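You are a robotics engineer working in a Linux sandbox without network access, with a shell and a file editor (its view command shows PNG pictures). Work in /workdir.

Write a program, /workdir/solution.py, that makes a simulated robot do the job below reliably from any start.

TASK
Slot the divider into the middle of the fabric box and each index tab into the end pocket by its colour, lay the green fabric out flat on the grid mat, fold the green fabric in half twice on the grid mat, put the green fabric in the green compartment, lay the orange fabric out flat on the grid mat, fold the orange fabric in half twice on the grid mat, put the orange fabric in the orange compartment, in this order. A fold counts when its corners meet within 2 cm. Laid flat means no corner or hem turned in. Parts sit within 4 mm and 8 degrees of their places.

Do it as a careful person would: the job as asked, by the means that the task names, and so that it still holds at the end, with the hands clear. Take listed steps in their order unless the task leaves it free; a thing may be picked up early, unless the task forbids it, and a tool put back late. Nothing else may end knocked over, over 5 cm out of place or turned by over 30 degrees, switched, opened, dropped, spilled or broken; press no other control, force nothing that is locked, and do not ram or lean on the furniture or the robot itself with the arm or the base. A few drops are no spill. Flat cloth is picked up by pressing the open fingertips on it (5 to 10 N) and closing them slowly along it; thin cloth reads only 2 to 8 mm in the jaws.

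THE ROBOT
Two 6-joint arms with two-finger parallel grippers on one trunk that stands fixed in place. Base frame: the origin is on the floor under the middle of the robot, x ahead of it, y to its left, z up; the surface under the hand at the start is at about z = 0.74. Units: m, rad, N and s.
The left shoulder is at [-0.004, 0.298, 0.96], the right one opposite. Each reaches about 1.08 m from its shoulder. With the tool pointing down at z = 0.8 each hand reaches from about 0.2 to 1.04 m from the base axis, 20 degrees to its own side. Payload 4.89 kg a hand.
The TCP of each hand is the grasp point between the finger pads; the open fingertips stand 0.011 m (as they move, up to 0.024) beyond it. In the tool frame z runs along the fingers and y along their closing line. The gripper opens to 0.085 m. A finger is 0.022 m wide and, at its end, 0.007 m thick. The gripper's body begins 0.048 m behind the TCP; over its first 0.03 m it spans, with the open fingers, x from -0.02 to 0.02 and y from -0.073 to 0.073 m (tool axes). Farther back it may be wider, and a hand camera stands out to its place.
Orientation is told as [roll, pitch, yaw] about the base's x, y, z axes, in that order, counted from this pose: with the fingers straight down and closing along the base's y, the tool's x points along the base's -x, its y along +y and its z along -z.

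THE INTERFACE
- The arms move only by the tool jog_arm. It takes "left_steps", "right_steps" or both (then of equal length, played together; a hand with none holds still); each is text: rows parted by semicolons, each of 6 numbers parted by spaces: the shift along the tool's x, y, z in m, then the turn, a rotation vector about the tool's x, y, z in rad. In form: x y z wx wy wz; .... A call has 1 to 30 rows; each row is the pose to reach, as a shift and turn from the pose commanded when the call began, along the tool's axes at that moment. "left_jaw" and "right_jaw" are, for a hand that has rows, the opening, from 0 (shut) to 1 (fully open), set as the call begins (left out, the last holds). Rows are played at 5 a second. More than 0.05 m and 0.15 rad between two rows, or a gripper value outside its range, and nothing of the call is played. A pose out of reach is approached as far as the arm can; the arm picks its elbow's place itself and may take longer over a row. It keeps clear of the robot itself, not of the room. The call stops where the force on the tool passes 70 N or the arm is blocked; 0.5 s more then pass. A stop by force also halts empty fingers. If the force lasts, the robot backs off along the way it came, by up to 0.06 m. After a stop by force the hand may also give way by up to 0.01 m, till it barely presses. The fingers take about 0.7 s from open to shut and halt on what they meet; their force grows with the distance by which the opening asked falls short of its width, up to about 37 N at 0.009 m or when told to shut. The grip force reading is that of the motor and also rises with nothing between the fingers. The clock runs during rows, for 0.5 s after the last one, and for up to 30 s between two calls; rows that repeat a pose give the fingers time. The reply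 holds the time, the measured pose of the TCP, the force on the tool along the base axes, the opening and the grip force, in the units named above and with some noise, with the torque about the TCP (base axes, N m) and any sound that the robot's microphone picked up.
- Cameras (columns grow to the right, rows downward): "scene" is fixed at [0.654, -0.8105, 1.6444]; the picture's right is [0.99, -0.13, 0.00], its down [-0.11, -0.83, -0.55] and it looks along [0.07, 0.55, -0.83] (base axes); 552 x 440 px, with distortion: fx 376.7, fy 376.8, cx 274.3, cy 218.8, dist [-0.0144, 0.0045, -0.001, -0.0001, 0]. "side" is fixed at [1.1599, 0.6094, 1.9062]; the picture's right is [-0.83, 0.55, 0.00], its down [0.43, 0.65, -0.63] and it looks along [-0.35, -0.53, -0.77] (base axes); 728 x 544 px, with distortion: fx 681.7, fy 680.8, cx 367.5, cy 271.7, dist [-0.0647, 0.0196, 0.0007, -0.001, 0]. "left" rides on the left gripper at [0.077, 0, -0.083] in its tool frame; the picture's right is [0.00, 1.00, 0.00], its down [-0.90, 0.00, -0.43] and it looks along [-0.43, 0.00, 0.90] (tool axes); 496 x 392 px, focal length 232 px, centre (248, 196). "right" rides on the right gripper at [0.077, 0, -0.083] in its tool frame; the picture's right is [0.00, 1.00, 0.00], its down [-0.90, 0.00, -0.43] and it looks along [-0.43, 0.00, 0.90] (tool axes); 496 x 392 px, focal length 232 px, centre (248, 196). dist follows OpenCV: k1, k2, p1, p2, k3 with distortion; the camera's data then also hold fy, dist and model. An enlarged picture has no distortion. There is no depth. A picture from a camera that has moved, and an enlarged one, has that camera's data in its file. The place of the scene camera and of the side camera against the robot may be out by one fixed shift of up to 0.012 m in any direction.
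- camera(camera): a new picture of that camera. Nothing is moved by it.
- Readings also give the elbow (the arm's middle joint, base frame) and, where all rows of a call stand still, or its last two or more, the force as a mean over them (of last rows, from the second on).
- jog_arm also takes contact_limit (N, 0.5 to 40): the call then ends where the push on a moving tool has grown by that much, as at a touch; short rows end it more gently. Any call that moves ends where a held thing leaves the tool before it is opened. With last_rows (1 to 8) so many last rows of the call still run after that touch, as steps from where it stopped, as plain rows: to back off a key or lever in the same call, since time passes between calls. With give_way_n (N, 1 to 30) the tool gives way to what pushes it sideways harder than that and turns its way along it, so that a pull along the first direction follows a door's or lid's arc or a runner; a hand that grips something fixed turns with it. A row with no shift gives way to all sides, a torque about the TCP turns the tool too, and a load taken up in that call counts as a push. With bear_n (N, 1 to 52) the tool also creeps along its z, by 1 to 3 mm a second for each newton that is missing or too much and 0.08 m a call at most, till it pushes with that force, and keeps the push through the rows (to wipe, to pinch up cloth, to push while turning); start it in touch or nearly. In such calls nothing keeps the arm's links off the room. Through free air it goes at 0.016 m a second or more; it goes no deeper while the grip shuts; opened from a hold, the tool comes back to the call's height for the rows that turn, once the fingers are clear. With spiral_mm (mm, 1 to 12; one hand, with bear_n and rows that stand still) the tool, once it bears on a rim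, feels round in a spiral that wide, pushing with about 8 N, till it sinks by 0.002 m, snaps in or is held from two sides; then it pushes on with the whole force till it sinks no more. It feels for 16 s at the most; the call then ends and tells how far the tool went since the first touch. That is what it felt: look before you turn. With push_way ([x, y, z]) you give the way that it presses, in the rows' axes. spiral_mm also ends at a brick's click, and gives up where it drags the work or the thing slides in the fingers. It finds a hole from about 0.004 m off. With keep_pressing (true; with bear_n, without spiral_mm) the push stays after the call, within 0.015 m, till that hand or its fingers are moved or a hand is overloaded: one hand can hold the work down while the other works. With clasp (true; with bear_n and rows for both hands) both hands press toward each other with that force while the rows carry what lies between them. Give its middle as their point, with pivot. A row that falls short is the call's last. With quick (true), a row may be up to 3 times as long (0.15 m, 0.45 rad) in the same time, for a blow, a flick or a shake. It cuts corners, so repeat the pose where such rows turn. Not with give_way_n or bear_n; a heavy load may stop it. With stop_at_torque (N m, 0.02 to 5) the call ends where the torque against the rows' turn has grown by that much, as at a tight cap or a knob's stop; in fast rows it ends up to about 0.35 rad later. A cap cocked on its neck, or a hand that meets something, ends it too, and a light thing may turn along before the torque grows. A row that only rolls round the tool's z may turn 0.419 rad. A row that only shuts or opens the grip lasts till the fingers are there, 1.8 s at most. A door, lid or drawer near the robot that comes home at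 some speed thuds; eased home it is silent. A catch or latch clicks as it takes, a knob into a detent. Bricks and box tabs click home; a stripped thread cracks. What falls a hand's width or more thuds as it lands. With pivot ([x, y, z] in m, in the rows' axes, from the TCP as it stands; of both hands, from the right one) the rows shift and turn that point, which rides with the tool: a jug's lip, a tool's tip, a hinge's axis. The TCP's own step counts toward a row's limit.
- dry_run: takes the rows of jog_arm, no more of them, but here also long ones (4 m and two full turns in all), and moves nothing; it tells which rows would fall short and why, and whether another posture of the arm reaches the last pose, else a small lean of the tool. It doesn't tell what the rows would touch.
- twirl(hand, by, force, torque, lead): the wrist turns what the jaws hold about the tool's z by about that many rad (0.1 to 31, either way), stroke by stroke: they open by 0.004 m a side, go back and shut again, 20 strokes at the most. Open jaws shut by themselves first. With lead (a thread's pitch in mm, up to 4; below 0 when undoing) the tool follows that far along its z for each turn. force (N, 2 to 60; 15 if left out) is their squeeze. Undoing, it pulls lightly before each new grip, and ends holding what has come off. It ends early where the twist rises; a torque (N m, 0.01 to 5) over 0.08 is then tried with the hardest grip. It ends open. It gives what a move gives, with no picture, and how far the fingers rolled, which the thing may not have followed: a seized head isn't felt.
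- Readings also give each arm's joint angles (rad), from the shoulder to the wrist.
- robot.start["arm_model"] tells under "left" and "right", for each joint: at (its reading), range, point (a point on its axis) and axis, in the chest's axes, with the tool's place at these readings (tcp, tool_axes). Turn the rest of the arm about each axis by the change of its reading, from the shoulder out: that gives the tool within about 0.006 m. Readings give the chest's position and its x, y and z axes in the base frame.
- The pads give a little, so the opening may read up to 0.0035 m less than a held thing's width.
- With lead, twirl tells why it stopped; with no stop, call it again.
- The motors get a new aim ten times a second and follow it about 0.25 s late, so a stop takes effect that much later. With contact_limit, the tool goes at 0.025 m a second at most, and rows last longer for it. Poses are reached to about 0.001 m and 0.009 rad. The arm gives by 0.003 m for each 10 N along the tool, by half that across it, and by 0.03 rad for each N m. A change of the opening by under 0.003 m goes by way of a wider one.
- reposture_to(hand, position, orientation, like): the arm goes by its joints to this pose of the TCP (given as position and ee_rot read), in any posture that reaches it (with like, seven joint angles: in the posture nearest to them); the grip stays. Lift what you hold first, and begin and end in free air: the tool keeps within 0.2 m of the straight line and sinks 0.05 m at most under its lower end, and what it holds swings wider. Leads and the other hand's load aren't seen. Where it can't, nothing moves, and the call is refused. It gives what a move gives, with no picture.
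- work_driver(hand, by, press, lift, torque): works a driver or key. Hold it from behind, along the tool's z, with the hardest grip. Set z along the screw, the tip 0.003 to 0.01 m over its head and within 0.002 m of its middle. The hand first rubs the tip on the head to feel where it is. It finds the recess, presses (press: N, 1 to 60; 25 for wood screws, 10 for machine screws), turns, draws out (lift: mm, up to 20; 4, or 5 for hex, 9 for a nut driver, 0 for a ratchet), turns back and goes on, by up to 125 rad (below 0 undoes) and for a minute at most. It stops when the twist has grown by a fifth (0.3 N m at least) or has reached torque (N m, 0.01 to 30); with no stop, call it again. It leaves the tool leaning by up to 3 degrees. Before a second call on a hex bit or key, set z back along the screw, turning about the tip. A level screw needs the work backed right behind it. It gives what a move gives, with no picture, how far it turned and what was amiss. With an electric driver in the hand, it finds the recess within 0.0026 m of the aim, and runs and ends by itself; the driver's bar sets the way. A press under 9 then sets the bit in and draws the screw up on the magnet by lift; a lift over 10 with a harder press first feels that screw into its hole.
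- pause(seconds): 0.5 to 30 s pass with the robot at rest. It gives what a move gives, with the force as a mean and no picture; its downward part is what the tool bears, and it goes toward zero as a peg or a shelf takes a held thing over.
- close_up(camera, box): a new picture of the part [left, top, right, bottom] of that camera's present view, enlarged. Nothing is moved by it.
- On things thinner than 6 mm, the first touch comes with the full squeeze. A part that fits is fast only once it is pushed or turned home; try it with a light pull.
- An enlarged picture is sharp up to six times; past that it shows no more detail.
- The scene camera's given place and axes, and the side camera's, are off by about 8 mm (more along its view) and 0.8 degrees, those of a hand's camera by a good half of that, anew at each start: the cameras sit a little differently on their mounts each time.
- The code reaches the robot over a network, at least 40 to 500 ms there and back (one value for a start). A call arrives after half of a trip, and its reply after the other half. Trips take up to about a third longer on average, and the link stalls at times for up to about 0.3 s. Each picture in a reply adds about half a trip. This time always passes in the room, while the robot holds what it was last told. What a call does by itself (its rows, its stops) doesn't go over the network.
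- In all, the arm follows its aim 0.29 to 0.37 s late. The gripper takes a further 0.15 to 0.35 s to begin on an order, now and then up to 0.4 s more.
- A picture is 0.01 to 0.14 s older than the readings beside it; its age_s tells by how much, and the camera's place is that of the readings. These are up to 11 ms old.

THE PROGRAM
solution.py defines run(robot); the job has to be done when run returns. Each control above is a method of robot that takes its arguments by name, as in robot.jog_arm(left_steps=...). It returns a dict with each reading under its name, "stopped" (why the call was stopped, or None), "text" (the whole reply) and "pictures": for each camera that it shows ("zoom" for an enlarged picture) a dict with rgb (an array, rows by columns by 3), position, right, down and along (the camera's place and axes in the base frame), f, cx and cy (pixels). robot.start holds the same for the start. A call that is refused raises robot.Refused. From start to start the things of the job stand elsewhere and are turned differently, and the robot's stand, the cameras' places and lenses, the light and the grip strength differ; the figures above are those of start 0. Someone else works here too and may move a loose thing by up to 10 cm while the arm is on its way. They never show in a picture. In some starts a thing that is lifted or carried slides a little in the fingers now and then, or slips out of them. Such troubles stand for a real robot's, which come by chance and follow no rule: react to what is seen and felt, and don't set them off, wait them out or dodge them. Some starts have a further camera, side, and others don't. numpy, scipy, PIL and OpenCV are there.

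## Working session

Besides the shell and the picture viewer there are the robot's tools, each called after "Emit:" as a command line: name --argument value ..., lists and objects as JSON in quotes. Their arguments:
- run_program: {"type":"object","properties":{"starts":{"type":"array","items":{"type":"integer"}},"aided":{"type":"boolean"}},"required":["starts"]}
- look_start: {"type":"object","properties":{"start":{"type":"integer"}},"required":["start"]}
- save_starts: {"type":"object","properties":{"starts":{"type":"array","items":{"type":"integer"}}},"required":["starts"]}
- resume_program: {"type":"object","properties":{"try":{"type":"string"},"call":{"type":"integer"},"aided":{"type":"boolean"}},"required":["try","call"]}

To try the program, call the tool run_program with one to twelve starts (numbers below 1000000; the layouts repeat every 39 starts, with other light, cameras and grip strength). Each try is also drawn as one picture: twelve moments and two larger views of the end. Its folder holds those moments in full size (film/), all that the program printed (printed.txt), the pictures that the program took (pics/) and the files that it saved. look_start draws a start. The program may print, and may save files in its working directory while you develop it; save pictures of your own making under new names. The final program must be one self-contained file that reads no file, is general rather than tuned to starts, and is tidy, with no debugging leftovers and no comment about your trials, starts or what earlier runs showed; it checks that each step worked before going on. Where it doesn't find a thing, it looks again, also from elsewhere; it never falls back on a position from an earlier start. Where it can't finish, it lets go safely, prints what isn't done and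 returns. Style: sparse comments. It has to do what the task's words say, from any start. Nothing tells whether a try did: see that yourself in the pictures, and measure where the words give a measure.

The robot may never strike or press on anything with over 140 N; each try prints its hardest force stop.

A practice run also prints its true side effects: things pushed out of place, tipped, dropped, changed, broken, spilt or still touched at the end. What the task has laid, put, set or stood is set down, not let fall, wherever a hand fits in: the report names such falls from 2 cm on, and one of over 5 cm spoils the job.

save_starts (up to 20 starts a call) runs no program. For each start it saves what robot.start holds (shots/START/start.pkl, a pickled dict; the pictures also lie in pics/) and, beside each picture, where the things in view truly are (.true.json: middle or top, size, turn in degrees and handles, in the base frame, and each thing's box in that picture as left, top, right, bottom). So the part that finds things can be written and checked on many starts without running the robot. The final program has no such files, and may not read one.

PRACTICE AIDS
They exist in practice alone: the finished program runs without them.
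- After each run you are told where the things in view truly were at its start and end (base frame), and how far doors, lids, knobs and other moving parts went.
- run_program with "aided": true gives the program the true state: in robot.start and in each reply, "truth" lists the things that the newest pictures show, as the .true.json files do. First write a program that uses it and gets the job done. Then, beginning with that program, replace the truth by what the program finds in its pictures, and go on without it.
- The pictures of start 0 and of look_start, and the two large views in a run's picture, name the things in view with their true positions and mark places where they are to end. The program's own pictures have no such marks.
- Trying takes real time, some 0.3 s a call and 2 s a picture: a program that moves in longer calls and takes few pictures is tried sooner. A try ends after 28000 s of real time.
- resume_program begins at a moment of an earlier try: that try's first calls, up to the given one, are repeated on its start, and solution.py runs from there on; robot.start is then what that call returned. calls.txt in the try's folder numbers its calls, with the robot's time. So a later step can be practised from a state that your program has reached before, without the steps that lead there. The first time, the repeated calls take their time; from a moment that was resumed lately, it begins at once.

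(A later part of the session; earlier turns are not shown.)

```bash
cd /workdir; cat src/38_fitter.py
```

```text
# ---------------------------------------------------------------- fitting the divider and the tabs

NAMES = {'brown': 'divider', 'green': 'green index tab', 'orange': 'orange index tab'}
SEATS = {'brown': (0.0, 0.0, 0.006), 'green': (-0.1775, 0.0, 0.022), 'orange': (0.1775, 0.0, 0.022)}
RIM = 0.05
LANDING = (0.0, 0.03, 0.11)
Hold = collections.namedtuple('Hold', 'frame width flat')


def hold(fingers, closing, tip, width, flat=False):
    """The tool's frame in a part's frame, with the fingertips at a point; 'flat' is for a part that lies."""
    R = tool_frame(fingers, closing)
    return Hold(Frame(tip - np.interp(width, [0.02, 0.036, 0.052], [FINGERTIP, 0.0235, 0.021]) * R[:, 2], R), width, flat)


def holds(name):
    """The holds in which a part can be slotted in, the most upright first."""
    width, thick, top = PARTS[name].high * [2, 2, 1]
    leans = [(np.sin(lean), np.cos(lean)) for lean in np.radians(np.arange(0, 51, 5))]
    by_faces = [hold([k * s, 0, -c], [0, side, 0], [0.012 * k * s, 0, top - 0.021 + 0.011 * s], thick)
                for s, c in leans[:8 if name == 'brown' else None] for k in ((1, -1) if s else (1,)) for side in (1, -1)]
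    if name == 'brown':
        return by_faces
    by_edges = [hold([0, s, -c], [-1, 0, 0], [0, min(0.012 * s, 0.004), top - 0.018 + 0.011 * s], width) for s, c in leans]
    return by_edges + by_faces + [hold([0, 1, -1], [-1, 0, 0], [0, -0.0058, top - 0.017], width, True)]


def lifts(name):
    """Holds from all sides, which only serve to lift a part out of an awkward place."""
    shape, (across, normal, _), found = PARTS[name], np.eye(3), []
    if name == 'brown':
        bars = [(np.array([x, 0, height / 2]), UP, height) for x, height in ((0.058, 0.044), (-0.058, 0.044), (0.0, 0.066))]
    else:
        bars = [(shape.middle + s * np.cross(normal, axis), axis, (shape.high - shape.low) @ axis) for s in (0.0, 0.013, -0.013) for axis in (across, UP)]
    for (middle, axis, width), angle, side in itertools.product(bars, np.radians(np.arange(0, 360, 15)), (1, -1)):
        fingers = turn(angle * normal) @ UP
        entry = shape.cast(middle - 0.2 * fingers, fingers[None])[0][0] - 0.2
        found.append(hold(fingers, side * normal, middle + (entry + 0.019) * fingers, 2 * shape.high[1]))
        fingers = turn(angle * axis) @ normal
        if abs(fingers[1]) > 0.7:
            found.append(hold(fingers, side * axis, middle + np.sign(fingers[1]) * (shape.high[1] - 0.011 * abs(np.sin(angle))) * normal, width, True))
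        elif name != 'brown':
            found += [hold(fingers, side * axis, middle + 0.003 * fingers + s * normal, width) for s in (0.0, 0.007, -0.007)]
    return found


HOLDS = {name: holds(name) for name in PARTS}
ACROSS = [hold([0, 1, 0], [0, 0, side], [0.058 * k, 0.003, 0.022], 0.044, True) for k in (1, -1) for side in (1, -1)]


def alike(name, frame):
    """The frames in which a part looks the same."""
    frames = [frame] if name == 'brown' else [frame, frame.nudged([0, 0, PARTS[name].high[2], np.pi, 0, 0])]
    return [Frame(frame.p, R) for frame in frames for R in (frame.R, flipped(frame.R))]


class Fitter:
    """Takes the divider and the tabs to their seats in the box."""

    def __init__(self, cell):
        self.cell, self.body, self.eyes = cell, cell.body, cell.eyes
        self.racked, self.drawn = set(PARTS), np.zeros(2)
        self.held, self.sure = None, True

    def tool(self, hand):
        return Frame(*self.body.pose(hand))

    def seats(self, name):
        return alike(name, self.cell.box.holding(Frame.flat(SEATS[name], np.pi / 2)))[:2]

    def is_seated(self, name):
        middle = PARTS[name].middle
        return any(norm(seat.place(middle) - frame.place(middle)) < 0.005 and norm(rotvec(seat.R.T @ frame.R)) < 0.14
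                   for seat in self.seats(name) for frame in alike(name, self.cell.parts[name]))

    def refit(self, views, name, frame, spread):
        """A resting part's frame, and how sure that is."""
        racks = {name: frame} if name in self.racked and frame.R[2, 2] > 0.9 else self.cell.racks
        others = self.cell.scene(name, hands=len(views) == 1) + [(RACKS[slot], place) for slot, place in racks.items()]
        frame, share = fit(views, PARTS[name], frame, spread, np.geomspace(max(spread[0], 0.003), 0.001, 4), others)
        return settled(PARTS[name], frame), share

    def record(self, name, frame):
        """Notes where a part is; while it is in the rack, the rack's empty slots move along."""
        racks = self.cell.racks
        self.cell.parts[name] = frame
        if name in self.racked:
            if name in racks and name == min(self.racked):
                frame = max(alike(name, frame)[:2], key=lambda frame: frame.R[:, 0] @ racks[name].R[:, 0])
                racks.update({slot: frame.holding(racks[name].relative(racks[slot])) for slot in set(racks) - self.racked})
            racks[name] = frame

    def look_round(self, near, ways):
        """Close views of a place from those of the given sides that the hand can get to."""
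        views = []
        for swing, tilt in ways:
            with contextlib.suppress(Trouble):
                views.append(self.cell.view_of(near + 0.025 * UP, swing, tilt, 0.3, size=0.13))
        return views

    def inspect(self, name, near):
        """Looks for the rack at a place; notes the parts in it and tells whether the named one is among them."""
        views, found = self.look_round(near, ((0.6, 0.75), (-0.6, 0.75))), set()
        for part in sorted(self.racked) if views else ():
            fits = [self.refit(views, part, frame, (0.008, 0.006, 0.1, 0.15)) for frame in spot_part(views, part, near, 0.16)]
            frame, share = max(fits, key=lambda option: option[1], default=(None, 0.0))
            note('inspect', part, np.round([s for _, s in fits], 2), frame and (frame.place(PARTS[part].middle), round(np.degrees(bearing(frame.R[:, 0]))), frame.R[2].round(2)))
            if share > 0.55:
                self.record(part, frame)
                found.add(part)
        return name in found

    def search(self, name, near):
        """A fallen part's likeliest frame at a place, and how sure that is."""
        cell = self.cell
        views = self.look_round(near, np.array([(0.6, 0.65), (0.0, 0.15), (-0.6, 0.65)]) + cell.chance.uniform(-0.1, 0.1, (3, 2)) * [2, 1])
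        if len(views) < 2:
            return None, 0.0
        search = Search(views, name, cell.obstacles(name), near)
        frames = search.best(cell.chance, 0.13)
        best = max(frames, key=search.score)
        known = [frame for frame in (self.seats(name)[0], cell.racks.get(name)) if frame and norm(frame.p - near) < 0.13]
        fits = [self.refit(views, name, frame, (0.006, 0.005, 0.1, 0.1)) for frame in frames + known]
        note('search', name, near[:2], np.round([search.score(f) for f in frames], 2), [(round(float(s), 2), round(float(search.score(f)), 2)) for f, s in fits])
        frame, share = max((option for option in fits if search.score(option[0]) > search.score(best) - 0.3), key=lambda option: option[1], default=(None, 0.0))
        return (frame, search.score(best) + 0.3) if share > 0.6 else (best, search.score(best))

    def places(self, name, views):
        """Where to look for a part: where it last was, then wherever its colour shows, and in the box."""
        cell, tried = self.cell, []
        for attempt in range(-1, 4):
            if attempt < 0:
                frames = [cell.parts.pop(name)] if name in cell.parts else []
            else:
                frames = spot_part(views if views and not attempt else cell.overview(attempt), name, cell.mat.p, 0.5)[:3]
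                frames[1:1] = [cell.box.nudged([0.6 * SEATS[name][0], 0, 0, 0, 0, 0])] * (name not in self.racked)
            for near in (at_height(frame.place(PARTS[name].middle), cell.mat.p[2]) for frame in frames):
                if all(norm(near - place) > 0.07 for place in tried):
                    tried.append(near)
                    yield near

    def least(self, name, frame):
        """The score that a fallen part needs to count as found; in the box, much of it is hidden or like the ground."""
        inside = (np.abs(self.cell.box.local(frame.place(PARTS[name].middle))[:2]) < BOX.high[:2] - [0.01, 0]).all()
        return (0.65 if name == 'brown' else 0.85) if inside else 1.0

    def locate(self, name, views=()):
        if name in self.racked and any(self.inspect(name, near) for near in self.places(name, views)):
            return
        self.racked.discard(name)
        frame, best = None, 0.0
        for near in itertools.islice(self.places(name, views), 8):
            found, score = self.search(name, near)
            middle = found and at_height(found.place(PARTS[name].middle), near[2])
            if score > 0.55 and (score < 1.0 or norm(middle - near) > 0.08):
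                found, score = max((found, score), self.search(name, middle), key=lambda option: option[1])
            if score > best and score > self.least(name, found):
                frame, best = found, score
            self.sure = best > (1.0 if name == 'brown' else 0.85)
            if self.sure:
                break
        if frame is None:
            raise Trouble('the %s was not found' % NAMES[name])
        note('located', name, (1000 * self.cell.box.local(frame.place(PARTS[name].middle))).round(), frame.R[2].round(2), '%.2f' % best, truly(self, name, frame))
        self.cell.parts[name] = frame

    def reaches(self, hand, tool, rise, spare=0.004):
        arm = self.body.arms[hand]
        return all(arm.solve(tool.p + spare * arm.outward(tool.p) + z * UP, tool.R) is not None for z in (0.0, rise))

    def above(self, hand, tool):
        """Where the hand waits, and looks, before it grips."""
        p = tool.p - 0.045 * tool.R[:, 2] + 0.025 * UP
        return self.body.in_reach(hand, at_height(p, max(p[2], self.cell.mat.p[2] + 0.115)), tool.R)

    def can_take(self, hand, name, start, way, rise=0.025):
        tool, opening = start.holding(way.frame), way.width + 0.022
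        return (way.flat == (abs(start.R[2, 1]) > 0.7) and tool.R[2, 2] < -0.5 and self.reaches(hand, tool, rise)
                and all(self.cell.clear(tool.p - s * tool.R[:, 2], tool.R, opening, name) for s in (0.0, 0.02))
                and self.body.arms[hand].solve(*self.above(hand, tool)) is not None)

    def ways_to_take(self, hand, name, options, rise=0.025):
        for way, start in itertools.product(options, alike(name, self.cell.parts[name])):
            if self.can_take(hand, name, start, way, rise):
                yield start, way

    def seat_for(self, hand, name, grip, like):
        """Of a part's two seats, the one in reach that takes the least turning; None if neither is in reach."""
        for seat in sorted(self.seats(name), key=lambda seat: -seat.R[:, 0] @ like.R[:, 0]):
            if self.reaches(hand, seat.holding(grip), RIM + 0.004 - SEATS[name][2]):
                return seat
        return None

    def last_look(self, name, frame):
        """A part's frame as the waiting hand sees it; one in the rack has to show clearly."""
        view = self.eyes.look('right', frame.place(PARTS[name].corners), 0.03)
        for spread in ((0.0015, 0.0005, 0.005, 0.02), (0.006, 0.0005, 0.01, 0.06)):
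            seen, share = self.refit([view], name, frame, spread)
            note('last look', name, (1000 * frame.local(seen.p)).round(1), '%.2f' % share)
            if share > 0.4:
                return seen
        if name in self.racked:
            raise Trouble('the %s is no longer where it was' % NAMES[name])
        return frame

    def take(self, hand, name, start, way):
        """Looks once more from close by, then grips the part; gives the tool's frame in the part's."""
        body, above = self.body, self.above(hand, start.holding(way.frame))
        body.travel({hand: above, other(hand): self.cell.park(other(hand))}, {hand: min(way.width + 0.022, FULL_OPEN)})
        seen = self.last_look(name, start) if hand == 'right' else start
        tool = seen.holding(way.frame)
        if way.flat:
            tool.p[2] += 0.002
        body.move(hand, tool.p - 0.032 * tool.R[:, 2], tool.R, 0.12)
        if body.move(hand, *tool.pose, 0.025, contact_limit=8):
            body.move(hand, *above, 0.1)
            raise Trouble('something is in the way of the fingers at the %s' % NAMES[name])
        body.settle(hand, *tool.pose)
        self.held = hand, name, way.width
        pressing = {'bear_n': 3} if way.flat else {}
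        if way.flat:
            body.stay([hand], 4, **pressing)
        body.stay([hand], 5, 0.0, **pressing)
        note('gripped', body.width(hand), body.force(hand), np.degrees(np.arccos(min(-tool.R[2, 2], 1))).round())
        if not self.holds():
            self.release()
            raise Trouble('the fingers missed the %s' % NAMES[name])
        return seen.relative(self.tool(hand))

    def holds(self):
        hand, _, width = self.held
        return max(width - 0.007, 0.001) < self.body.width(hand) < width + 0.004

    def check_hold(self):
        if not self.holds():
            raise Trouble('the %s is not in the fingers' % NAMES[self.held[1]])

    def carry(self, route, speed=0.15):
        stopped = self.body.sweep({self.held[0]: route}, speed)
        self.cell.parts[self.held[1]] = Frame(self.tool(self.held[0]).p, np.eye(3))
        self.check_hold()
        if stopped:
            raise Trouble(stopped)

    def lift(self):
        """Draws the part straight up, then over its neighbours."""
        hand, name, _ = self.held
        p, R = self.body.pose(hand)
        self.racked.discard(name)
        self.carry([(p + 0.022 * UP, R)], 0.06)
        self.carry([self.body.in_reach(hand, p + 0.08 * UP, R)])

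    def release(self):
        (hand, _, width), self.held = self.held, None
        self.body.stay([hand], 5, max(width, self.body.width(hand)) + 0.016)
        p, R = self.body.pose(hand)
        self.body.sweep({hand: [(p - 0.03 * R[:, 2], R), self.body.in_reach(hand, p - 0.045 * R[:, 2] + 0.03 * UP, R)]}, 0.12)

    def set_down(self, R=None):
        """Lowers whatever is still held onto the mat and opens the fingers."""
        if self.held:
            body, (hand, name, _) = self.body, self.held
            p, Q = body.pose(hand)
            if name not in self.racked and body.width(hand) > 0.001:
                over = body.in_reach(hand, self.cell.mat.place(LANDING), Q if R is None else R)
                with contextlib.suppress(Trouble):
                    self.carry([body.in_reach(hand, at_height(p, max(p[2], over[0][2] + 0.04)), Q)])
                    body.travel({other(hand): self.cell.park(other(hand))})
                    self.carry([raised(over, 0.04), over])
                    body.move(hand, *raised(over, -0.1), 0.025, contact_limit=4)
            self.release()

    def laying(self, hand, grip):
        """How to turn the hand so that the part comes to lie flat on the mat; None if it cannot."""
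< truncated lines 277-291 >
...         if (way.flat or start.place(tip(way))[2] > self.cell.mat.p[2] + 0.012) and self.can_take(hand, name, start, way):
                note('fetch', hand, way.width, way.flat, (1000 * (tip(way) - middle)).round())
                grip = self.take(hand, name, start, way)
                self.lift()
                self.set_down(self.laying(hand, grip))
                return True
        return False

    def ways_out(self, name):
        """Level shifts that nothing blocks, by how well they bring a fallen part into the open and toward the mat."""
        cell, shape, frame = self.cell, PARTS[name], self.cell.parts[name]
        middle, rim, moves = frame.place(shape.middle), frame.place(shape.middle + Outline(shape).rim), []
        chart, tops = skyline(cell.obstacles(name), at_height(middle, cell.mat.p[2]))
        gaps = ndimage.distance_transform_edt(tops < cell.mat.p[2] + 0.012) * chart.step
        far = np.linalg.norm(chart.points - cell.mat.p, axis=2)
        wave, nearness = far < far.min() + 0.02, np.zeros(far.shape)
        for _ in range(130):
            wave = morph(wave, cv2.MORPH_DILATE, 2) & (gaps > 0.024)
            nearness += 2 * chart.step * wave
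        sunk = lambda shift: np.maximum(sample(tops, chart.cell(rim + shift), 0) - rim[:, 2] - 0.004, 0).sum()
        for angle, length in itertools.product(np.arange(24) * np.pi / 12, np.arange(0.02, 0.16, 0.01)):
            shift = length * heading(angle)
            if max(sunk(s * shift) for s in np.linspace(0.1, 1, 19)) <= sunk(0.0):
                room = np.minimum(sample(gaps, chart.cell(rim + shift), 0), 0.05)
                moves.append((room.min() + room.mean() - 0.05 * length + 0.6 * sample(nearness, chart.cell(middle + shift[None]), 0)[0], shift))
        return [shift for _, shift in sorted(moves, key=lambda move: -move[0])]

    def drag(self, name):
        """Presses the shut fingertips on a fallen part and slides it; tells whether there is a way to."""
        body, cell, shape, frame = self.body, self.cell, PARTS[name], self.cell.parts[name]
        middle, outline, lies = frame.place(shape.middle), Outline(shape), abs(frame.R[2, 1]) > 0.7
        points = sorted(frame.place(shape.middle + (outline.face if lies else outline.rim)), key=lambda p: norm(p - middle) - 3 * p[2] * (not lies))
        for shift, point, hand in itertools.product(self.ways_out(name)[:60:5], points[:20:2], HANDS[::-1]):
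            out = body.arms[hand].outward(point)
            for lean, yaw in itertools.product(np.arange(0.0, 0.8, 0.12), (0.0, 1.6, -1.6, 3.0)):
                R = turn(lean * np.cross(out, UP)) @ leaning(turn(yaw * UP) @ np.cross(UP, out))
                p = point + (0.003 + 0.011 * abs(R[2, 0])) * UP - FINGERTIP * R[:, 2]
                if all(self.reaches(hand, Frame(p + s * shift, R), 0.02) and cell.clear(p + s * shift, R, 0.0, name) for s in (0.0, 1.0, 0.5)):
                    note('drag', hand, (1000 * cell.box.local(point)).round(), (1000 * shift @ cell.box.R).round(), lean, yaw)
                    pressing = {'bear_n': 4, 'push_way': (-UP @ R).round(3).tolist()}
                    body.travel({hand: self.above(hand, Frame(p, R)), other(hand): cell.park(other(hand))}, {hand: 0.0})
                    body.move(hand, p + 0.01 * UP, R, 0.08)
                    body.stay([hand], 8, **pressing)
                    p = body.pose(hand)[0]
                    body.play({hand: [(p + s * shift, R) for s in eased(5 + int(norm(shift) / 0.007))]}, contact_limit=15, **pressing)
                    body.move(hand, *self.above(hand, self.tool(hand)), 0.1)
                    cell.parts[name] = Frame(frame.p + shift, frame.R)
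                    return True
        return False

    def watch_from(self, hand, pose, target):
        """Where the free hand's camera sees the target crosswise to the view of the hand that holds it."""
        watcher, options = other(hand), []
        sight = level(target - Frame(*pose).holding(self.eyes.mounts[hand]).p)
        for swing, tilt in itertools.product(np.arange(-1.8, 1.9, 0.2), (0.9, 1.05)):
            view = self.cell.viewpoint(watcher, target, swing, tilt, 0.33)
            if self.body.room({hand: pose, watcher: view}) > 0.05:
                across = abs(np.cross(level(view[1][:, 2]), sight)[2])
                options.append((min(across, 0.85) - 0.05 * abs(swing) - 0.1 * tilt, view))
        if not options:
            raise Trouble('the box is out of sight')
        return max(options, key=lambda option: option[0])[1]

    def gauge(self, hand, name, guess):
        """A part's frame against the box, from both hands' cameras; None if the box is no longer there."""
        cell, shape, views = self.cell, PARTS[name], []
        around = np.vstack([guess.place(shape.corners), self.seats(name)[0].place(shape.corners)])
        others = cell.scene(name, hands=True)[1:]
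        for camera in (hand, other(hand)):
            view = self.eyes.look(camera, around, 0.03 if name == 'brown' else 0.07)
            box, share = fit([view], BOX, cell.box, (0.004, 0.002, 0.006, 0.012), (0.008, 0.004, 0.002, 0.001), others + [(shape, guess)])
            note('register', camera, (1000 * cell.box.local(box.p)).round(1), '%.2f' % share)
            if share < 0.35:
                return None
            if camera == hand:
                cell.move_box(box)
            view.move_to(cell.box.holding(box.relative(view)))
            views.append(view)
        for reach in (0.006, 0.02):
            frame, share = fit(views, shape, guess, (reach, reach, 10 * reach, 0.03), (reach, 0.6 * reach, 0.002, 0.001), others + [(BOX, cell.box)])
            note('gauge', (1000 * guess.local(frame.p)).round(1), np.degrees(rotvec(guess.R.T @ frame.R)).round(1), (1000 * cell.box.local(frame.p)).round(1), '%.2f' % share)
            if share > 0.5:
                return frame
        raise Trouble('the %s is not where it was expected' % NAMES[name])

    def hover(self, hand, name, grip):
        """Carries the part across the mat to just over its seat, with the other hand watching."""
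        body, here = self.body, self.tool(hand)
        seat = self.seat_for(hand, name, grip, here.holding(grip.inverse()))
        if seat is None:
            raise Trouble('the seat of the %s is out of reach' % NAMES[name])
        over = raised(seat.holding(grip).pose, RIM - SEATS[name][2])
        body.travel({other(hand): self.watch_from(hand, over, seat.p + 0.04 * UP)})
        p, R = raised(over, 0.045)
        self.carry([body.in_reach(hand, p, R), body.in_reach(hand, p - 0.027 * UP, R)])

    def lower(self, hand, tool, height, outward):
        """Lowers the part from a height over its seat till it meets something; gives the height that is left.

        A tab passes outside the wall's top, then follows the wall into its pocket, more closely if it has caught on it."""
        depths = np.r_[0.002, 0.004, 0.006, 0.007, np.arange(0.008, 0.0161, 0.002), np.linspace(0.019, height - 0.0005, int(height / 0.003) - 5)]
        self.body.settle(hand, tool.p + 0.002 * outward + height * UP, tool.R)
        left = height
        for limit, inward in ((5, 0.0008), (9, 0.003)):
            way = [(np.interp(z, [0.006, 0.008, 0.016, 0.022], [0.002, -inward, -inward, 0.0]), min(height - z, left + 0.001))
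                   for z in depths if height - z < left + 0.004]
            stopped = self.body.play({hand: [(tool.p + aside * outward + z * UP, tool.R) for aside, z in way]}, contact_limit=limit)
            left = self.body.pose(hand)[0][2] - tool.p[2]
            note('lower', (1000 * (self.body.pose(hand)[0] - tool.p) @ self.cell.box.R).round(1), self.body.force(hand), stopped and stopped[:160])
            self.check_hold()
            if left < 0.005:
                break
        return left

    def insert(self, hand, name, grip):
        body, cell, height = self.body, self.cell, RIM + 0.003 - SEATS[name][2]
        self.hover(hand, name, grip)
        for attempt in range(7):
            part = self.gauge(hand, name, self.tool(hand).holding(grip.inverse()))
            self.check_hold()
            if part is None:
                if not cell.spot_box([self.eyes.look(other(hand))]):
                    raise Trouble('the box is no longer where it was')
                self.carry([body.in_reach(hand, *raised(body.pose(hand), 0.04))])
                self.hover(hand, name, grip)
                continue
            grip = part.relative(self.tool(hand))
            seat = max(self.seats(name), key=lambda seat: seat.R[:, 0] @ part.R[:, 0])
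            tool = seat.nudged(np.r_[cell.chance.uniform(-0.001, 0.001, 2) * (attempt > 1), 0, 0, 0, 0]).holding(grip)
            if not self.reaches(hand, tool, height, -0.004):
                raise Trouble('the seat of the %s is out of reach' % NAMES[name])
            if self.lower(hand, tool, height, np.sign(SEATS[name][0]) * cell.box.R[:, 0]) < 0.006:
                self.release()
                cell.parts[name] = seat
                cell.parts[name] = self.gauge(hand, name, seat) or Frame(tool.p, seat.R)
                return
            self.carry([raised(body.pose(hand), height + 0.004 - body.pose(hand)[0][2] + tool.p[2])], 0.06)
        raise Trouble('the %s does not go into its seat' % NAMES[name])

    def meeting(self, name, way):
        """A frame over the mat in which the left hand can take the part from the right, and its hold."""
        for yaw, tilt, k, second in itertools.product((0.0, 0.3, -0.3), (0.8, 0.6, 1.0), (1, -1), HOLDS[name][:2]):
            up, back = (turn(yaw * UP) @ turn([angle, 0, 0]) @ UP for angle in (-tilt, np.pi / 2 - tilt))
            frame = Frame(self.cell.mat.place([-0.05, 0.05 + 0.04 * k, 0.12]), np.column_stack([np.cross(up, back), -back, up]))
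            poses = {'right': frame.holding(way.frame).pose, 'left': frame.holding(second.frame).pose}
            if self.body.room(poses) > -0.004 and self.seat_for('left', name, second.frame, frame):
                return frame, second
        return None

    def hand_over(self, name, grip, frame, way):
        body, tool = self.body, frame.holding(way.frame)
        body.travel({'right': frame.holding(grip).pose, 'left': (tool.p - 0.08 * tool.R[:, 2], tool.R)}, {'left': 0.03})
        body.settle('right', *frame.holding(grip).pose)
        self.check_hold()
        seen, share = fit([self.eyes.look('left', frame.place(PARTS[name].corners), 0.03)], PARTS[name], frame, (0.004, 0.004, 0.03, 0.03),
                          (0.008, 0.004, 0.002), self.cell.scene(name, hands=True)[-2:])
        note('meeting', (1000 * frame.local(seen.p)).round(1), '%.2f' % share)
        tool = (seen if share > 0.4 else frame).holding(way.frame)
        body.move('left', tool.p - 0.035 * tool.R[:, 2], tool.R, 0.1)
        blocked = body.move('left', *tool.pose, 0.025, contact_limit=5)
        if not blocked:
            body.stay(['left'], 5, 0.0)
        note('handed', blocked, body.width('left'), body.force('left'))
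        if blocked or abs(body.width('left') - way.width) > 0.004:
            body.move('left', tool.p - 0.08 * tool.R[:, 2], tool.R, 0.05, 0.03)
            raise Trouble('the left hand missed the %s' % NAMES[name])
        self.release()
        self.held = 'left', name, way.width
        body.travel({'right': self.cell.park('right')})
        self.carry([body.in_reach('left', self.cell.mat.place([0, 0.1, 0.15]), self.seat_for('left', name, way.frame, frame).holding(way.frame).R)])
        return way.frame

    def draw_rack(self):
        """Slides the rack nearer by one of its parts, no more than brings them all into reach."""
        cell = self.cell
        middle = np.mean([frame.p for frame in cell.racks.values()], axis=0)
        out = self.body.arms['right'].outward(middle)
        moves = itertools.product(np.arange(0.008, 0.038 - self.drawn[0], 0.005), np.arange(-0.36, 0.37, 0.06))
        for shift, swing in sorted((move for move in moves if abs(move[1] + self.drawn[1]) < 0.37), key=lambda move: np.hypot(move[0], 0.1 * move[1])):
            move = Frame.flat(middle - shift * out, swing).holding(Frame.flat(-middle, 0.0))
            if all(any(self.reaches('right', move.holding(start).holding(way.frame), 0.025, 0.011) and self.seat_for('right', name, way.frame, start)
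                       for way in HOLDS[name] if not way.flat for start in alike(name, cell.parts[name])[:2]) for name in self.racked):
                for name in sorted(self.racked):
                    for start, way in self.ways_to_take('right', name, HOLDS[name], 0.0):
                        note('draw', name, shift, swing)
                        self.take('right', name, start, way)
                        self.drawn += shift, swing
                        self.body.move('right', *move.holding(self.tool('right')).pose, 0.02, contact_limit=12)
                        self.release()
                        return
        raise Trouble('the rack is out of reach')

    def attempt(self, name):
        for start, way in self.ways_to_take('right', name, HOLDS[name]):
            if self.seat_for('right', name, way.frame, start):
                grip = self.take('right', name, start, way)
                self.lift()
                return self.insert('right', name, grip)
        for start, way in self.ways_to_take('right', name, ACROSS if name == 'brown' else ()):
            if self.meeting(name, way):
                grip = self.take('right', name, start, way)
                self.lift()
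                return self.insert('left', name, self.hand_over(name, grip, *self.meeting(name, way)))
        if name in self.racked:
            self.draw_rack()
        elif not self.fetch(name) and not (self.sure and self.drag(name)):
            raise Trouble('the %s cannot be gripped where it is' % NAMES[name])

    def slot(self, name):
        """Tries till the part is seen to sit in its seat, or the same trouble has come up too often."""
        cell, trouble, troubles = self.cell, None, collections.Counter()
        for attempt in range(12):
            try:
                if cell.box is None or trouble:
                    views = cell.overview()
                    cell.find_box(views)
                    self.locate(name, views)
                elif attempt or name not in cell.parts:
                    self.locate(name)
                trouble = None
                if not self.is_seated(name):
                    self.attempt(name)
                if self.is_seated(name):
                    return
            except Trouble as failure:
                note('TROUBLE', failure)
                trouble = str(failure)
                troubles[trouble] += 1
                self.set_down()
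                if troubles[trouble] > 3:
                    raise
        raise Trouble(trouble or 'the %s does not sit in its seat' % NAMES[name])
```

```bash
cd /workdir; cat src/30_cloth.py src/35_cell.py src/50_job.py
```

```text
# ---------------------------------------------------------------- seeing the fabrics

SIDE = 0.245
DEPTH = 0.032
MARGIN = 0.02
EDGE = 0.011
Faults = collections.namedtuple('Faults', 'short long ragged ear curl peak')
SMOOTH = Faults(0.015, 0.018, 0.011, 0.0062, 0.010, 0.012)
FLAT = Faults(0.02, 0.018, 0.012, 0.0076, 0.011, 0.013)


def dyed(view, colour):
    red, blue, bright = view.tones()
    if colour == 'green':
        return (red < -0.13) & (blue < -0.06) & (bright > 12)
    return (red > 0.22) & (blue < -0.08) & (blue > -1.55 * red) & (bright > 12)


def cloth_mask(view, colour, near, allowed=True):
    """The fabric's pixels: its dyed squares or stripes, and the pale threads among them."""
    mm = view.scale(near) / 1000
    core = morph(dyed(view, colour) & allowed, cv2.MORPH_OPEN, 0.6 * mm)
    fringe = morph(core, cv2.MORPH_DILATE, 5.5 * mm)
    bluish = view.tones()[1] > 0.11
    around = [cv2.GaussianBlur((m & ~fringe).astype(np.float32), (0, 0), 4 * mm) for m in (bluish, ~bluish)]
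    mask = morph(core, cv2.MORPH_CLOSE, 6 * mm) | (fringe & (around[0] > 4 * around[1]))
    return morph(mask & ~bluish, cv2.MORPH_CLOSE, 1.2 * mm)


def fit_line(points):
    """A point on the line through most of the points, and its direction in their order."""
    x, y, px, py = cv2.fitLine(points[:, :2].astype(np.float32) * 1000, cv2.DIST_HUBER, 1.0, 0.01, 0.01).ravel()
    along = np.array([x, y, 0.0])
    return np.array([px / 1000, py / 1000, points[0, 2]]), along * np.sign(along @ (points[-1] - points[0]))


def crossing(first, second):
    (p, a), (q, b) = first, second
    return p + a * np.cross(q - p, b)[2] / np.cross(a, b)[2]


class Corner:
    """Where two hems meet, or would meet if the tip were not turned in."""

    def __init__(self, tip, inward, index, missing=0.0, merit=0.0):
        self.tip, self.inward, self.index, self.missing, self.merit = tip, inward, index, missing, merit

    def side(self, sense):
        """The direction of the hem that leaves the corner in this sense round the outline."""
        return turn(-sense * np.pi / 4 * UP) @ self.inward


Spot = collections.namedtuple('Spot', 'point closing bulk index merit corner')
Flaw = collections.namedtuple('Flaw', 'size foot outward astride rim gap')


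class Cloth:
    """A fabric as it lies in one picture: its outline, hems and corners."""

    def __init__(self, view, colour, near, half=0.27, free=None):
        self.chart = chart = Chart(near, (half, half), 0.001)
        mask = chart.draw(view, cloth_mask(view, colour, near)) > 0.5
        patches = blobs(mask if free is None else mask & free(chart.points), 400)
        if not patches:
            raise Trouble('the %s fabric is not in view' % colour)
        self.mask = ndimage.binary_fill_holes(patches[0])
        self.area = self.mask.sum() * chart.step ** 2
        self.middle = chart.points[self.mask].mean(0)
        edge = outline(self.mask)[::-1]
        run = np.r_[0, np.cumsum(np.linalg.norm(np.diff(edge, axis=0), axis=1))]
        edge = np.column_stack([np.interp(np.arange(run[-1]), run, c) for c in edge.T])
        self.edge = chart.place(ndimage.gaussian_filter1d(edge, 1.0, axis=0, mode='wrap'))
        self.seen = view.inside(view.project(self.edge), 3) & (np.abs(self.edge - near).max(1) < half - 0.004)
        self.read_weave(view)
        self.corners = self.find_corners()

    def read_weave(self, view):
        """Marks the stretches of the outline that run with the pattern, as hems do and most folds do not."""
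        ink = self.chart.draw(view, np.log(view.rgb[..., 2] + 4.0))
        self.ink = ink = cv2.GaussianBlur(ink, (0, 0), 1.0) - cv2.GaussianBlur(ink, (0, 0), 6.0)
        slope = (cv2.Sobel(ink, -1, 1, 0) + 1j * cv2.Sobel(ink, -1, 0, 1)) * morph(self.mask, cv2.MORPH_ERODE, 3)
        weave = np.abs(slope) ** 2 * np.exp(4j * np.angle(slope))
        cells = self.chart.cell(self.edge)
        local = sum(k * sample(cv2.GaussianBlur(part, (0, 0), 6), cells) for k, part in ((1, weave.real), (1j, weave.imag)))
        along = np.roll(self.edge, -7, 0) - np.roll(self.edge, 7, 0)
        slant = np.abs(wrap(np.arctan2(along[:, 1], along[:, 0]) - np.angle(local) / 4, np.pi / 2))
        self.hem = (slant < 0.25) & self.seen
        self.grain = np.angle(weave.sum()) / 4

    def evenness(self, tip, first, second):
        """How much of the pattern inside a corner is explained by threads along its two hems."""
        steps = np.arange(0.0, 0.032, 0.001)
        patch = sample(self.ink, self.chart.cell(tip + steps[:, None, None] * first + steps[:, None] * second))
        return float((patch.mean(0).var() + patch.mean(1).var()) / (patch.var() + 1e-6))

    def stretch(self, first, last):
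        return np.arange(first, last) % len(self.edge)

    def find_corners(self):
        along = np.roll(self.edge, -8, 0) - np.roll(self.edge, 8, 0)
        before, after = np.roll(along, 22, 0), np.roll(along, -22, 0)
        self.bend = bend = np.arctan2(np.cross(before, after)[:, 2], (before * after).sum(1))
        found = []
        for i in np.flatnonzero((bend > 0.7) & self.seen)[::3]:
            for gap, length in ((4, 24), (6, 44), (16, 40), (28, 40)):
                sides = self.stretch(i - gap - length, i - gap), self.stretch(i + gap, i + gap + length)
                hem = min(self.hem[side].mean() for side in sides)
                if hem < 0.6:
                    continue
                lines = [fit_line(self.edge[side]) for side in sides]
                if np.cross(lines[0][1], lines[1][1])[2] < 0.92:
                    continue
                tip, inward = crossing(*lines), unit(lines[1][1] - lines[0][1])
                ragged = max(np.abs(np.cross(self.edge[side] - p, a)[:, 2]).mean() for side, (p, a) in zip(sides, lines))
                missing = max(((self.edge[self.stretch(i - gap, i + gap)] - tip) @ inward).min(), 0.0)
                even = self.evenness(tip + inward * (0.01 + missing), -lines[0][1], lines[1][1])
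                merit = hem * np.sqrt(even) * min(1.0, 0.6 + length / 100) - 150 * ragged - 10 * missing
                found.append(Corner(tip, inward, i, missing, merit))
        corners = []
        for corner in sorted(found, key=lambda c: -c.merit):
            if corner.merit > 0.1 and all(norm(corner.tip - c.tip) > 0.04 for c in corners):
                corners.append(corner)
        return corners

    def spot(self, index):
        """A point of the outline, with the directions along it and into the cloth."""
        point, along = fit_line(self.edge[self.stretch(index - 14, index + 15)])
        return point, along, np.cross(UP, along)

    def add_relief(self, views, mat):
        """Measures how high the fabric stands over the mat."""
        low, high = self.edge.min(0), self.edge.max(0)
        self.map = Chart(at_height((low + high) / 2, mat.p[2]), (high - low)[:2] / 2 + 0.03, 0.0012)
        height, cost = relief(views, self.map, np.arange(-0.006, 0.0301, 0.0012))
        cloth = sample(morph(self.mask, cv2.MORPH_DILATE, 12), self.chart.cell(self.map.points), 0)
        bare = ~cloth & (np.abs(mat.local(self.map.points)[..., :2]) < MAT / 2 - 0.008).all(-1) & (np.abs(height) < 0.004)
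        terms = (self.map.points - self.middle) * [1, 1, 0] + UP
        if bare.sum() > 2000:
            known = terms[bare][::20]
            plane = least_squares(lambda x: np.r_[known @ x - height[bare][::20], 0.3 * x[:2]], np.zeros(3), loss='cauchy', f_scale=0.0004).x
            height -= terms @ plane
        self.height = np.where(cost < 0.3, height, 0.03)

    def under(self, point, closing):
        """The share of the fingertips that would be on the cloth at a pinch, and how high the cloth is there."""
        patch = point + np.linspace(-0.024, 0.024, 13)[:, None, None] * closing + np.linspace(-0.012, 0.012, 7)[:, None] * np.cross(UP, closing)
        on = sample(self.mask, self.chart.cell(patch), 0)
        heights = sample(self.height, self.map.cell(patch))[on]
        return min(on[:2].mean(), on[-2:].mean()), np.median(heights) if on.any() else 0.0

    def spots(self):
        """Places to pinch; the best take a single layer at a true corner, the next best at a hem or a pointed tip."""
        found = []
        for corner, sense in itertools.product(self.corners, (1, -1)):
            point = corner.tip + corner.side(sense) * (MARGIN + 1.4 * corner.missing) + corner.side(-sense) * DEPTH
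            found.append((0.7, Spot(point, corner.side(-sense), corner.inward, corner.index, 0.5 + 0.5 * corner.merit, True)))
        sharpness = np.linalg.norm(np.roll(self.edge, 35, 0) + np.roll(self.edge, -35, 0) - 2 * self.edge, axis=1) / 0.07
        for i in np.flatnonzero((sharpness > 0.72) & (sharpness == ndimage.maximum_filter1d(sharpness, 60, mode='wrap')) & self.seen):
            inward = unit(self.edge[self.stretch(i - 35, i + 36)].mean(0) - self.edge[i])
            if sample(self.mask, self.chart.cell(self.edge[i] + 0.02 * inward[None]), 0)[0]:
                found.append((0.2, Spot(self.edge[i] + 0.028 * inward, inward, inward, i, 0.7, True)))
                found.append((0.0, Spot(self.edge[i] + 0.018 * inward, np.cross(UP, inward), inward, i, 0.65, True)))
        for i in range(0, len(self.edge), 12):
            point, along, inward = self.spot(i)
            near = self.stretch(i - 20, i + 21)
            straight = np.abs((self.edge[near] - point) @ inward).max() < 0.004
            merit = 0.25 + 0.35 * self.hem[near].mean() * straight
            if self.seen[near].all():
                found.append((0.7, Spot(point + DEPTH * inward, inward, inward, i, merit, False)))
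                if straight:
                    found.append((0.7, Spot(point + EDGE * inward, along, inward, i, merit - 0.1, False)))
        spots = []
        for least, spot in found:
            cover, height = self.under(spot.point, spot.closing)
            if cover >= least:
                spots.append(spot._replace(merit=spot.merit * np.interp(height, [0.003, 0.005, 0.009, 0.02], [1, 0.85, 0.55, 0.25])))
        return spots

    def share_hem(self, first, second):
        """Whether one straight hem runs between two spots."""
        count = len(self.edge)
        start, end = min((first.index, second.index), (second.index, first.index), key=lambda ends: (ends[1] - ends[0]) % count)
        length = (end - start) % count
        return 60 < length < 1100 * norm(self.edge[end] - self.edge[start]) and self.hem[self.stretch(start, start + length)].mean() > 0.55

    def quad(self):
        """The corners of the four straight sides that fit the outline, and how far it strays from them."""
        points = cv2.boxPoints(cv2.minAreaRect(self.edge[:, :2].astype(np.float32)))
        points = np.column_stack([points, np.full(4, self.edge[0, 2])])
        lines = []
        for a, b in zip(points, np.roll(points, -1, 0)):
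            off = np.abs(np.cross(self.edge - a, unit(b - a))[:, 2])
            share = (self.edge - a) @ (b - a) / norm(b - a) ** 2
            side = self.edge[(off < 0.035) & (np.abs(share - 0.5) < 0.4)]
            lines.append(fit_line(side if len(side) > 20 else np.array([a, b])))
        points = np.array([crossing(a, b) for a, b in zip(lines, lines[1:] + lines[:1])])
        stray = np.min([np.abs(np.cross(self.edge - p, along)[:, 2]) for p, along in lines], axis=0).max()
        return points, max(stray, np.linalg.norm(self.edge[:, None] - points, axis=2).min(0).max() - 0.003)

    def peak(self):
        """How high the cloth stands at the most, specks aside."""
        inside = sample(morph(self.mask, cv2.MORPH_ERODE, 4), self.chart.cell(self.map.points), 0)
        return np.percentile(self.height[inside], 99.5)

    def tip(self, corner):
        """How much of a corner is missing, going by the hems next to it, and how high it stands."""
        gaps = np.linalg.norm(self.edge - corner, axis=1)
        i = int(gaps.argmin())
        lines = [fit_line(self.edge[self.stretch(i + a, i + b)]) for a, b in ((-55, -16), (16, 55))]
        ear = np.linalg.norm(self.edge[self.stretch(i - 16, i + 17)] - crossing(*lines), axis=1).min()
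        inside = sample(morph(self.mask, cv2.MORPH_ERODE, 2), self.chart.cell(self.map.points), 0)
        heights = self.height[inside & (np.linalg.norm(self.map.points - self.edge[i], axis=2) < 0.025)]
        return np.clip(ear, gaps[i] - 0.008, gaps[i] + 0.009), np.percentile(heights, 90) if len(heights) else 0.0

    def flaws(self):
        """Ridges and turned-in places near the rim, worst first, each with its inner foot and the way out."""
        corners, found = self.quad()[0], []
        depths, middle = np.arange(0.0, 0.13, 0.002), corners.mean(0)
        for a, b in zip(corners, np.roll(corners, -1, 0)):
            along, out = unit(b - a), np.cross(unit(b - a), UP)
            stations = [(a + along * s, out * np.sign(out @ (a - middle))) for s in np.linspace(0.02, norm(b - a) - 0.02, 7)]
            for k, (point, outward) in enumerate([(a, unit(a - middle))] + stations):
                strip = point - depths[:, None, None] * outward + np.linspace(-0.008, 0.008, 5)[:, None] * np.cross(UP, outward)
                on = sample(self.mask, self.chart.cell(strip), 0)
                heights = (sample(self.height, self.map.cell(strip)) * on).mean(1)
                gap = int(on[:, 2].argmax())
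                top = int(heights[:38].argmax())
                first = min(max(top + 4, 2 * gap + 2), 45)
                rough = np.array([heights[i:i + 8].max() for i in range(first, 52)])
                foot = first + int((np.maximum(rough, 0.004) + 0.0001 * np.arange(len(rough))).argmin())
                size = (heights[top] - 1.5 * max(rough[foot - first] - 0.003, 0)) * (1.0 if k in (1, 7) else 0.8)
                missing = depths[gap] if k else self.tip(a)[0]
                size += (0.7 if k else 2.0) * max(missing - 0.004, 0)
                rims = [i for i in range(gap + 1, top - 5) if heights[i:i + 4].max() < 0.0045 and on[i:i + 4].all() and foot - i < 28 and heights[top] > 0.006]
                if on[foot:foot + 8].all():
                    found.append(Flaw(size, point - depths[foot] * outward, outward, depths[foot - rims[-1] - 4] if rims else 0.0, point, missing))
        return sorted(found, key=lambda flaw: -flaw.size)

    def is_square(self):
        short, long, stray = self.misfit(SIDE, SIDE)
        return self.area > 0.046 and short < 0.065 and long < 0.03 and stray < 0.05

    def misfit(self, length, width):
        """How much the shortest side lacks and the longest has in excess, against a rectangle, and how ragged they are."""
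        points, stray = self.quad()
        sides = np.linalg.norm(points - np.roll(points, 1, 0), axis=1)
        excess = sides - np.tile([length, width] if sides[::2].sum() > sides[1::2].sum() else [width, length], 2)
        return -excess.min(), excess.max(), stray

    def faults(self):
        return Faults(*self.misfit(SIDE, SIDE), *np.max([self.tip(corner) for corner in self.quad()[0]], axis=0), self.peak())

    def roughness(self, limits=SMOOTH):
        """By how much the outline and the relief exceed those of a flat square."""
        return np.maximum(np.subtract(self.faults(), limits), 0).sum()

    def is_flat(self, limits):
        return self.seen.all() and self.is_square() and self.roughness(limits) == 0

    def is_folded(self, length, width):
        short, long, stray = self.misfit(length, width)
        return self.seen.all() and short < 0.018 and long < 0.016 and stray < 0.016


class Contents:
    """A fabric in a compartment of its own colour, told from the floor by its pale threads."""

    def __init__(self, view, colour, floor):
        chart = Chart(floor.p + 0.008 * UP, (0.082, 0.086), 0.001, bearing(floor.R[:, 0]))
        red, blue, _ = view.tones()
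        dye = chart.draw(view, -red if colour == 'green' else red)
        pale = (np.abs(dye) < 0.2) & (chart.draw(view, np.abs(blue)) < 0.19) & (cv2.morphologyEx(dye, cv2.MORPH_BLACKHAT, disc(5)) > 0.1)
        patches = blobs(morph(np.pad(morph(pale, cv2.MORPH_OPEN, 1), 20), cv2.MORPH_CLOSE, 10)[20:-20, 20:-20], 1500)
        self.middle, self.sides, self.fill = None, np.zeros(2), 0.0
        if patches:
            mask = ndimage.binary_fill_holes(patches[0])
            self.middle = chart.points[mask].mean(0)
            self.sides = np.sort(cv2.minAreaRect(outline(mask).astype(np.float32))[1]) * chart.step
            self.fill = mask.sum() * chart.step ** 2 / self.sides.prod()

    def is_neat(self):
        return self.sides[0] > 0.1 and self.sides[1] < 0.138 and self.fill > 0.8


# ---------------------------------------------------------------- the table

class Cell:
    """The robot, and what it has seen on the table."""

    def __init__(self, robot):
        self.body = Body(robot)
        self.eyes = Eyes(self.body)
        self.chance = np.random.default_rng(0)
        self.mat = self.box = self.brink = None
        self.parts, self.racks = {}, {}

    def park(self, hand):
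        return at_height(self.body.arms[hand].base + [0.44, -0.3 if hand == 'left' else -0.08, 0], TABLE_GUESS + 0.31), TOOL_DOWN

    def viewpoint(self, hand, target, swing, tilt, distance, roll=0.0):
        """The pose from which a hand's camera looks outward and down at a target."""
        ahead = turn(swing * UP) @ self.body.arms[hand].outward(target)
        return self.eyes.aimed(hand, target, ahead * np.sin(tilt) - UP * np.cos(tilt), distance, turn(roll * UP) @ np.cross(UP, ahead))

    def view_of(self, target, swing, tilt, distance, roll=0.0, size=None):
        """A picture of a target by the right hand, from as near the given direction as it can get."""
        for less, more in ((1.0, 0.0), (0.7, 0.1), (0.4, 0.2), (0.0, 0.3), (0.0, 0.6)):
            poses = {'right': self.viewpoint('right', target, swing * less, min(tilt + more, 1.1), distance, roll * less), 'left': self.park('left')}
            if self.body.room(poses) > 0.03:
                self.body.travel(poses, dict.fromkeys(HANDS, FULL_OPEN))
                return self.eyes.look('right', size and [target], size)
        raise Trouble('a place is out of sight')

    def touch(self, point):
        """The height of the table at a point, by feel."""
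        body, (p, R) = self.body, (at_height(point, TABLE_GUESS + FINGERTIP), leaning(np.cross(UP, self.body.arms['right'].outward(point))))
        body.travel({'right': (p + 0.07 * UP, R)}, {'right': 0.02})
        body.move('right', p + 0.012 * UP, R, 0.12)
        for _ in range(4):
            body.stay(['right'], 7, bear_n=6)
            if body.force('right')[2] > 4:
                height = body.pose('right')[0][2] - FINGERTIP
                body.move('right', p + 0.07 * UP, R)
                return height
        raise Trouble('the table was not felt')

    def find_mat(self):
        """Finds the mat, and by it the colour casts of the cameras and the seat of the right one."""
        eyes, mat = self.eyes, spot_mat(self.eyes.first.values())
        for y in (0.0, -0.3, 0.2, None):
            if mat:
                break
            if y is None:
                raise Trouble('the mat was not found')
            mat = spot_mat([self.view_of(np.array([0.7, y, TABLE_GUESS]), 0.0, 0.3, 0.5)] + [eyes.look(camera) for camera in eyes.fixed])
        table = self.touch(mat.p)
        note('table %.4f' % table)
        views = [self.view_of(mat.p, 0.0, 0.09, 0.42)]
        mat = spot_mat(views) or mat
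        mat.p[2] = table
        eyes.white['right'] = views[0].white = table_white(views[0], mat)
        eyes.white['left'] = table_white(eyes.look('left'), mat)
        if any(eyes.white[hand] is None for hand in HANDS):
            raise Trouble('the table round the mat was not seen')
        views += [self.view_of(mat.p, *way) for way in ((1.05, 0.26, 0.33, -2.45), (-1.2, 0.26, 0.36, 2.6), (0.0, 0.44, 0.34, 2.6))]
        self.mat, eyes.seats['right'] = calibrate(views, mat)
        self.brink = table_edge(views, self.mat)
        note('mat', self.mat.p, np.degrees(bearing(self.mat.R[:, 0])), eyes.seats['right'], self.brink, eyes.white)

    def overview(self, attempt=0):
        """Two wide views of the table; further attempts look farther round the mat."""
        u, v = ((0.06, -0.03), (0.1, -0.25), (0.08, 0.2), (-0.1, -0.1))[attempt % 4]
        return [self.view_of(self.mat.place([u, v, 0]), swing, 0.5, 0.5) for swing in (0.6, -0.6)]

    def scene(self, but=None, hands=False):
        """The solid things, each as a shape and a frame."""
        things = [(BOX, self.box)] if self.box and but != 'box' else []
        things += [(PARTS[name], frame) for name, frame in self.parts.items() if name != but]
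        return things + [(hand_shape(self.body.width(hand)), Frame(*self.body.pose(hand))) for hand in HANDS if hands]

    def obstacles(self, but=None):
        return self.scene(but) + [(RACKS[name], frame) for name, frame in self.racks.items()]

    def spot_box(self, views):
        """Looks for the box in these views, first where it last was; what is in it moves along."""
        found, best = None, 0.4
        for frame in ([self.box] if self.box else []) + spot_box(views, self.mat.p[2]):
            frame, share = fit(views, BOX, frame, (0.02, 0.001, 0.003, 0.05), (0.02, 0.01, 0.005, 0.0025, 0.0015), self.scene('box'))
            note('box', frame.p, np.degrees(bearing(frame.R[:, 0])).round(1), '%.2f' % share)
            if share > best:
                found, best = frame, share
            if best > 0.68:
                break
        if found:
            self.move_box(found)
        return bool(found)

    def move_box(self, frame):
        for name, part in self.parts.items():
            if self.box and (np.abs(self.box.local(part.p)) < BOX.high + 0.002).all():
                self.parts[name] = frame.holding(self.box.relative(part))
        self.box = frame

    def find_box(self, views=()):
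        if not self.spot_box(views) and not any(self.spot_box(self.overview(attempt)) for attempt in (2, 0, 1)):
            raise Trouble('the box was not found')

    def find_heap(self, colour):
        """Roughly where a fabric lies."""
        chart = Chart(self.mat.p + 0.01 * UP, (0.4, 0.65), 0.004, bearing(self.mat.R[:, 0]))
        for attempt in (1, 0, 3):
            for view in self.overview(attempt):
                mask = (chart.draw(view, dyed(view, colour)) > 0.4) & self.free(chart.points)
                for blob in blobs(morph(morph(mask, cv2.MORPH_CLOSE, 3), cv2.MORPH_OPEN, 4), 250):
                    if 0.2 < mask[blob].mean() < 0.97:
                        return chart.points[blob].mean(0)
        raise Trouble('the %s fabric was not found' % colour)

    def free(self, points):
        """Where a fabric may lie: on the mat's side of the box, and off the rack."""
        free = self.box.local(points)[..., 1] * np.sign(self.box.local(self.mat.p)[1]) > BOX.high[1] + 0.003
        for name, frame in self.racks.items():
            free &= (np.abs(frame.local(points)[..., :2]) > RACKS[name].high[:2]).any(-1)
        return free

    def clear(self, p, R, opening=0.034, but=None):
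        """Whether a hand at this pose keeps off the solid things, and with all but its fingers off the table."""
        fingers = [[0, k * (opening / 2 + out), z, r] for k in (1, -1) for out, z, r in ((0.012, -0.03, 0.018), (0.002, -0.006, 0.011), (0.002, 0.009, 0.011))]
        balls = np.vstack([Arm.HAND[1:], [0, 0, -0.15, 0.05], fingers])
        centres, radii = p + balls[:, :3] @ R.T, balls[:, 3]
        if (centres[:-6, 2] - radii[:-6]).min() < self.mat.p[2] + 0.004:
            return False
        return all((shape.distance(frame.local(centres)) > radii + 0.002).all() for shape, frame in self.obstacles(but))


# ---------------------------------------------------------------- the job

def run(robot):
    cell = Cell(robot)
    fitter, fabrics = Fitter(cell), []
    left = ['slot in the %s' % NAMES[name] for name in PARTS] + ['spread, fold and stow the %s fabric' % colour for colour in COMPARTMENTS]
    try:
        cell.find_mat()
        for name in PARTS:
            fitter.slot(name)
            left.pop(0)
        for colour in COMPARTMENTS:
            fabrics.append(Fabric(cell, colour))
            fabrics[-1].put_away()
            left.pop(0)
    except Exception as trouble:
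        note('GAVE UP', traceback.format_exc())
        print('Stopped: %s. Not done: %s.' % (trouble, '; '.join(left)))
    for worker in [fitter] + fabrics:
        with contextlib.suppress(Trouble):
            worker.set_down()
    with contextlib.suppress(Trouble):
        cell.body.travel({hand: cell.park(hand) for hand in HANDS}, dict.fromkeys(HANDS, FULL_OPEN))
    if not left:
        print('All done.')
```

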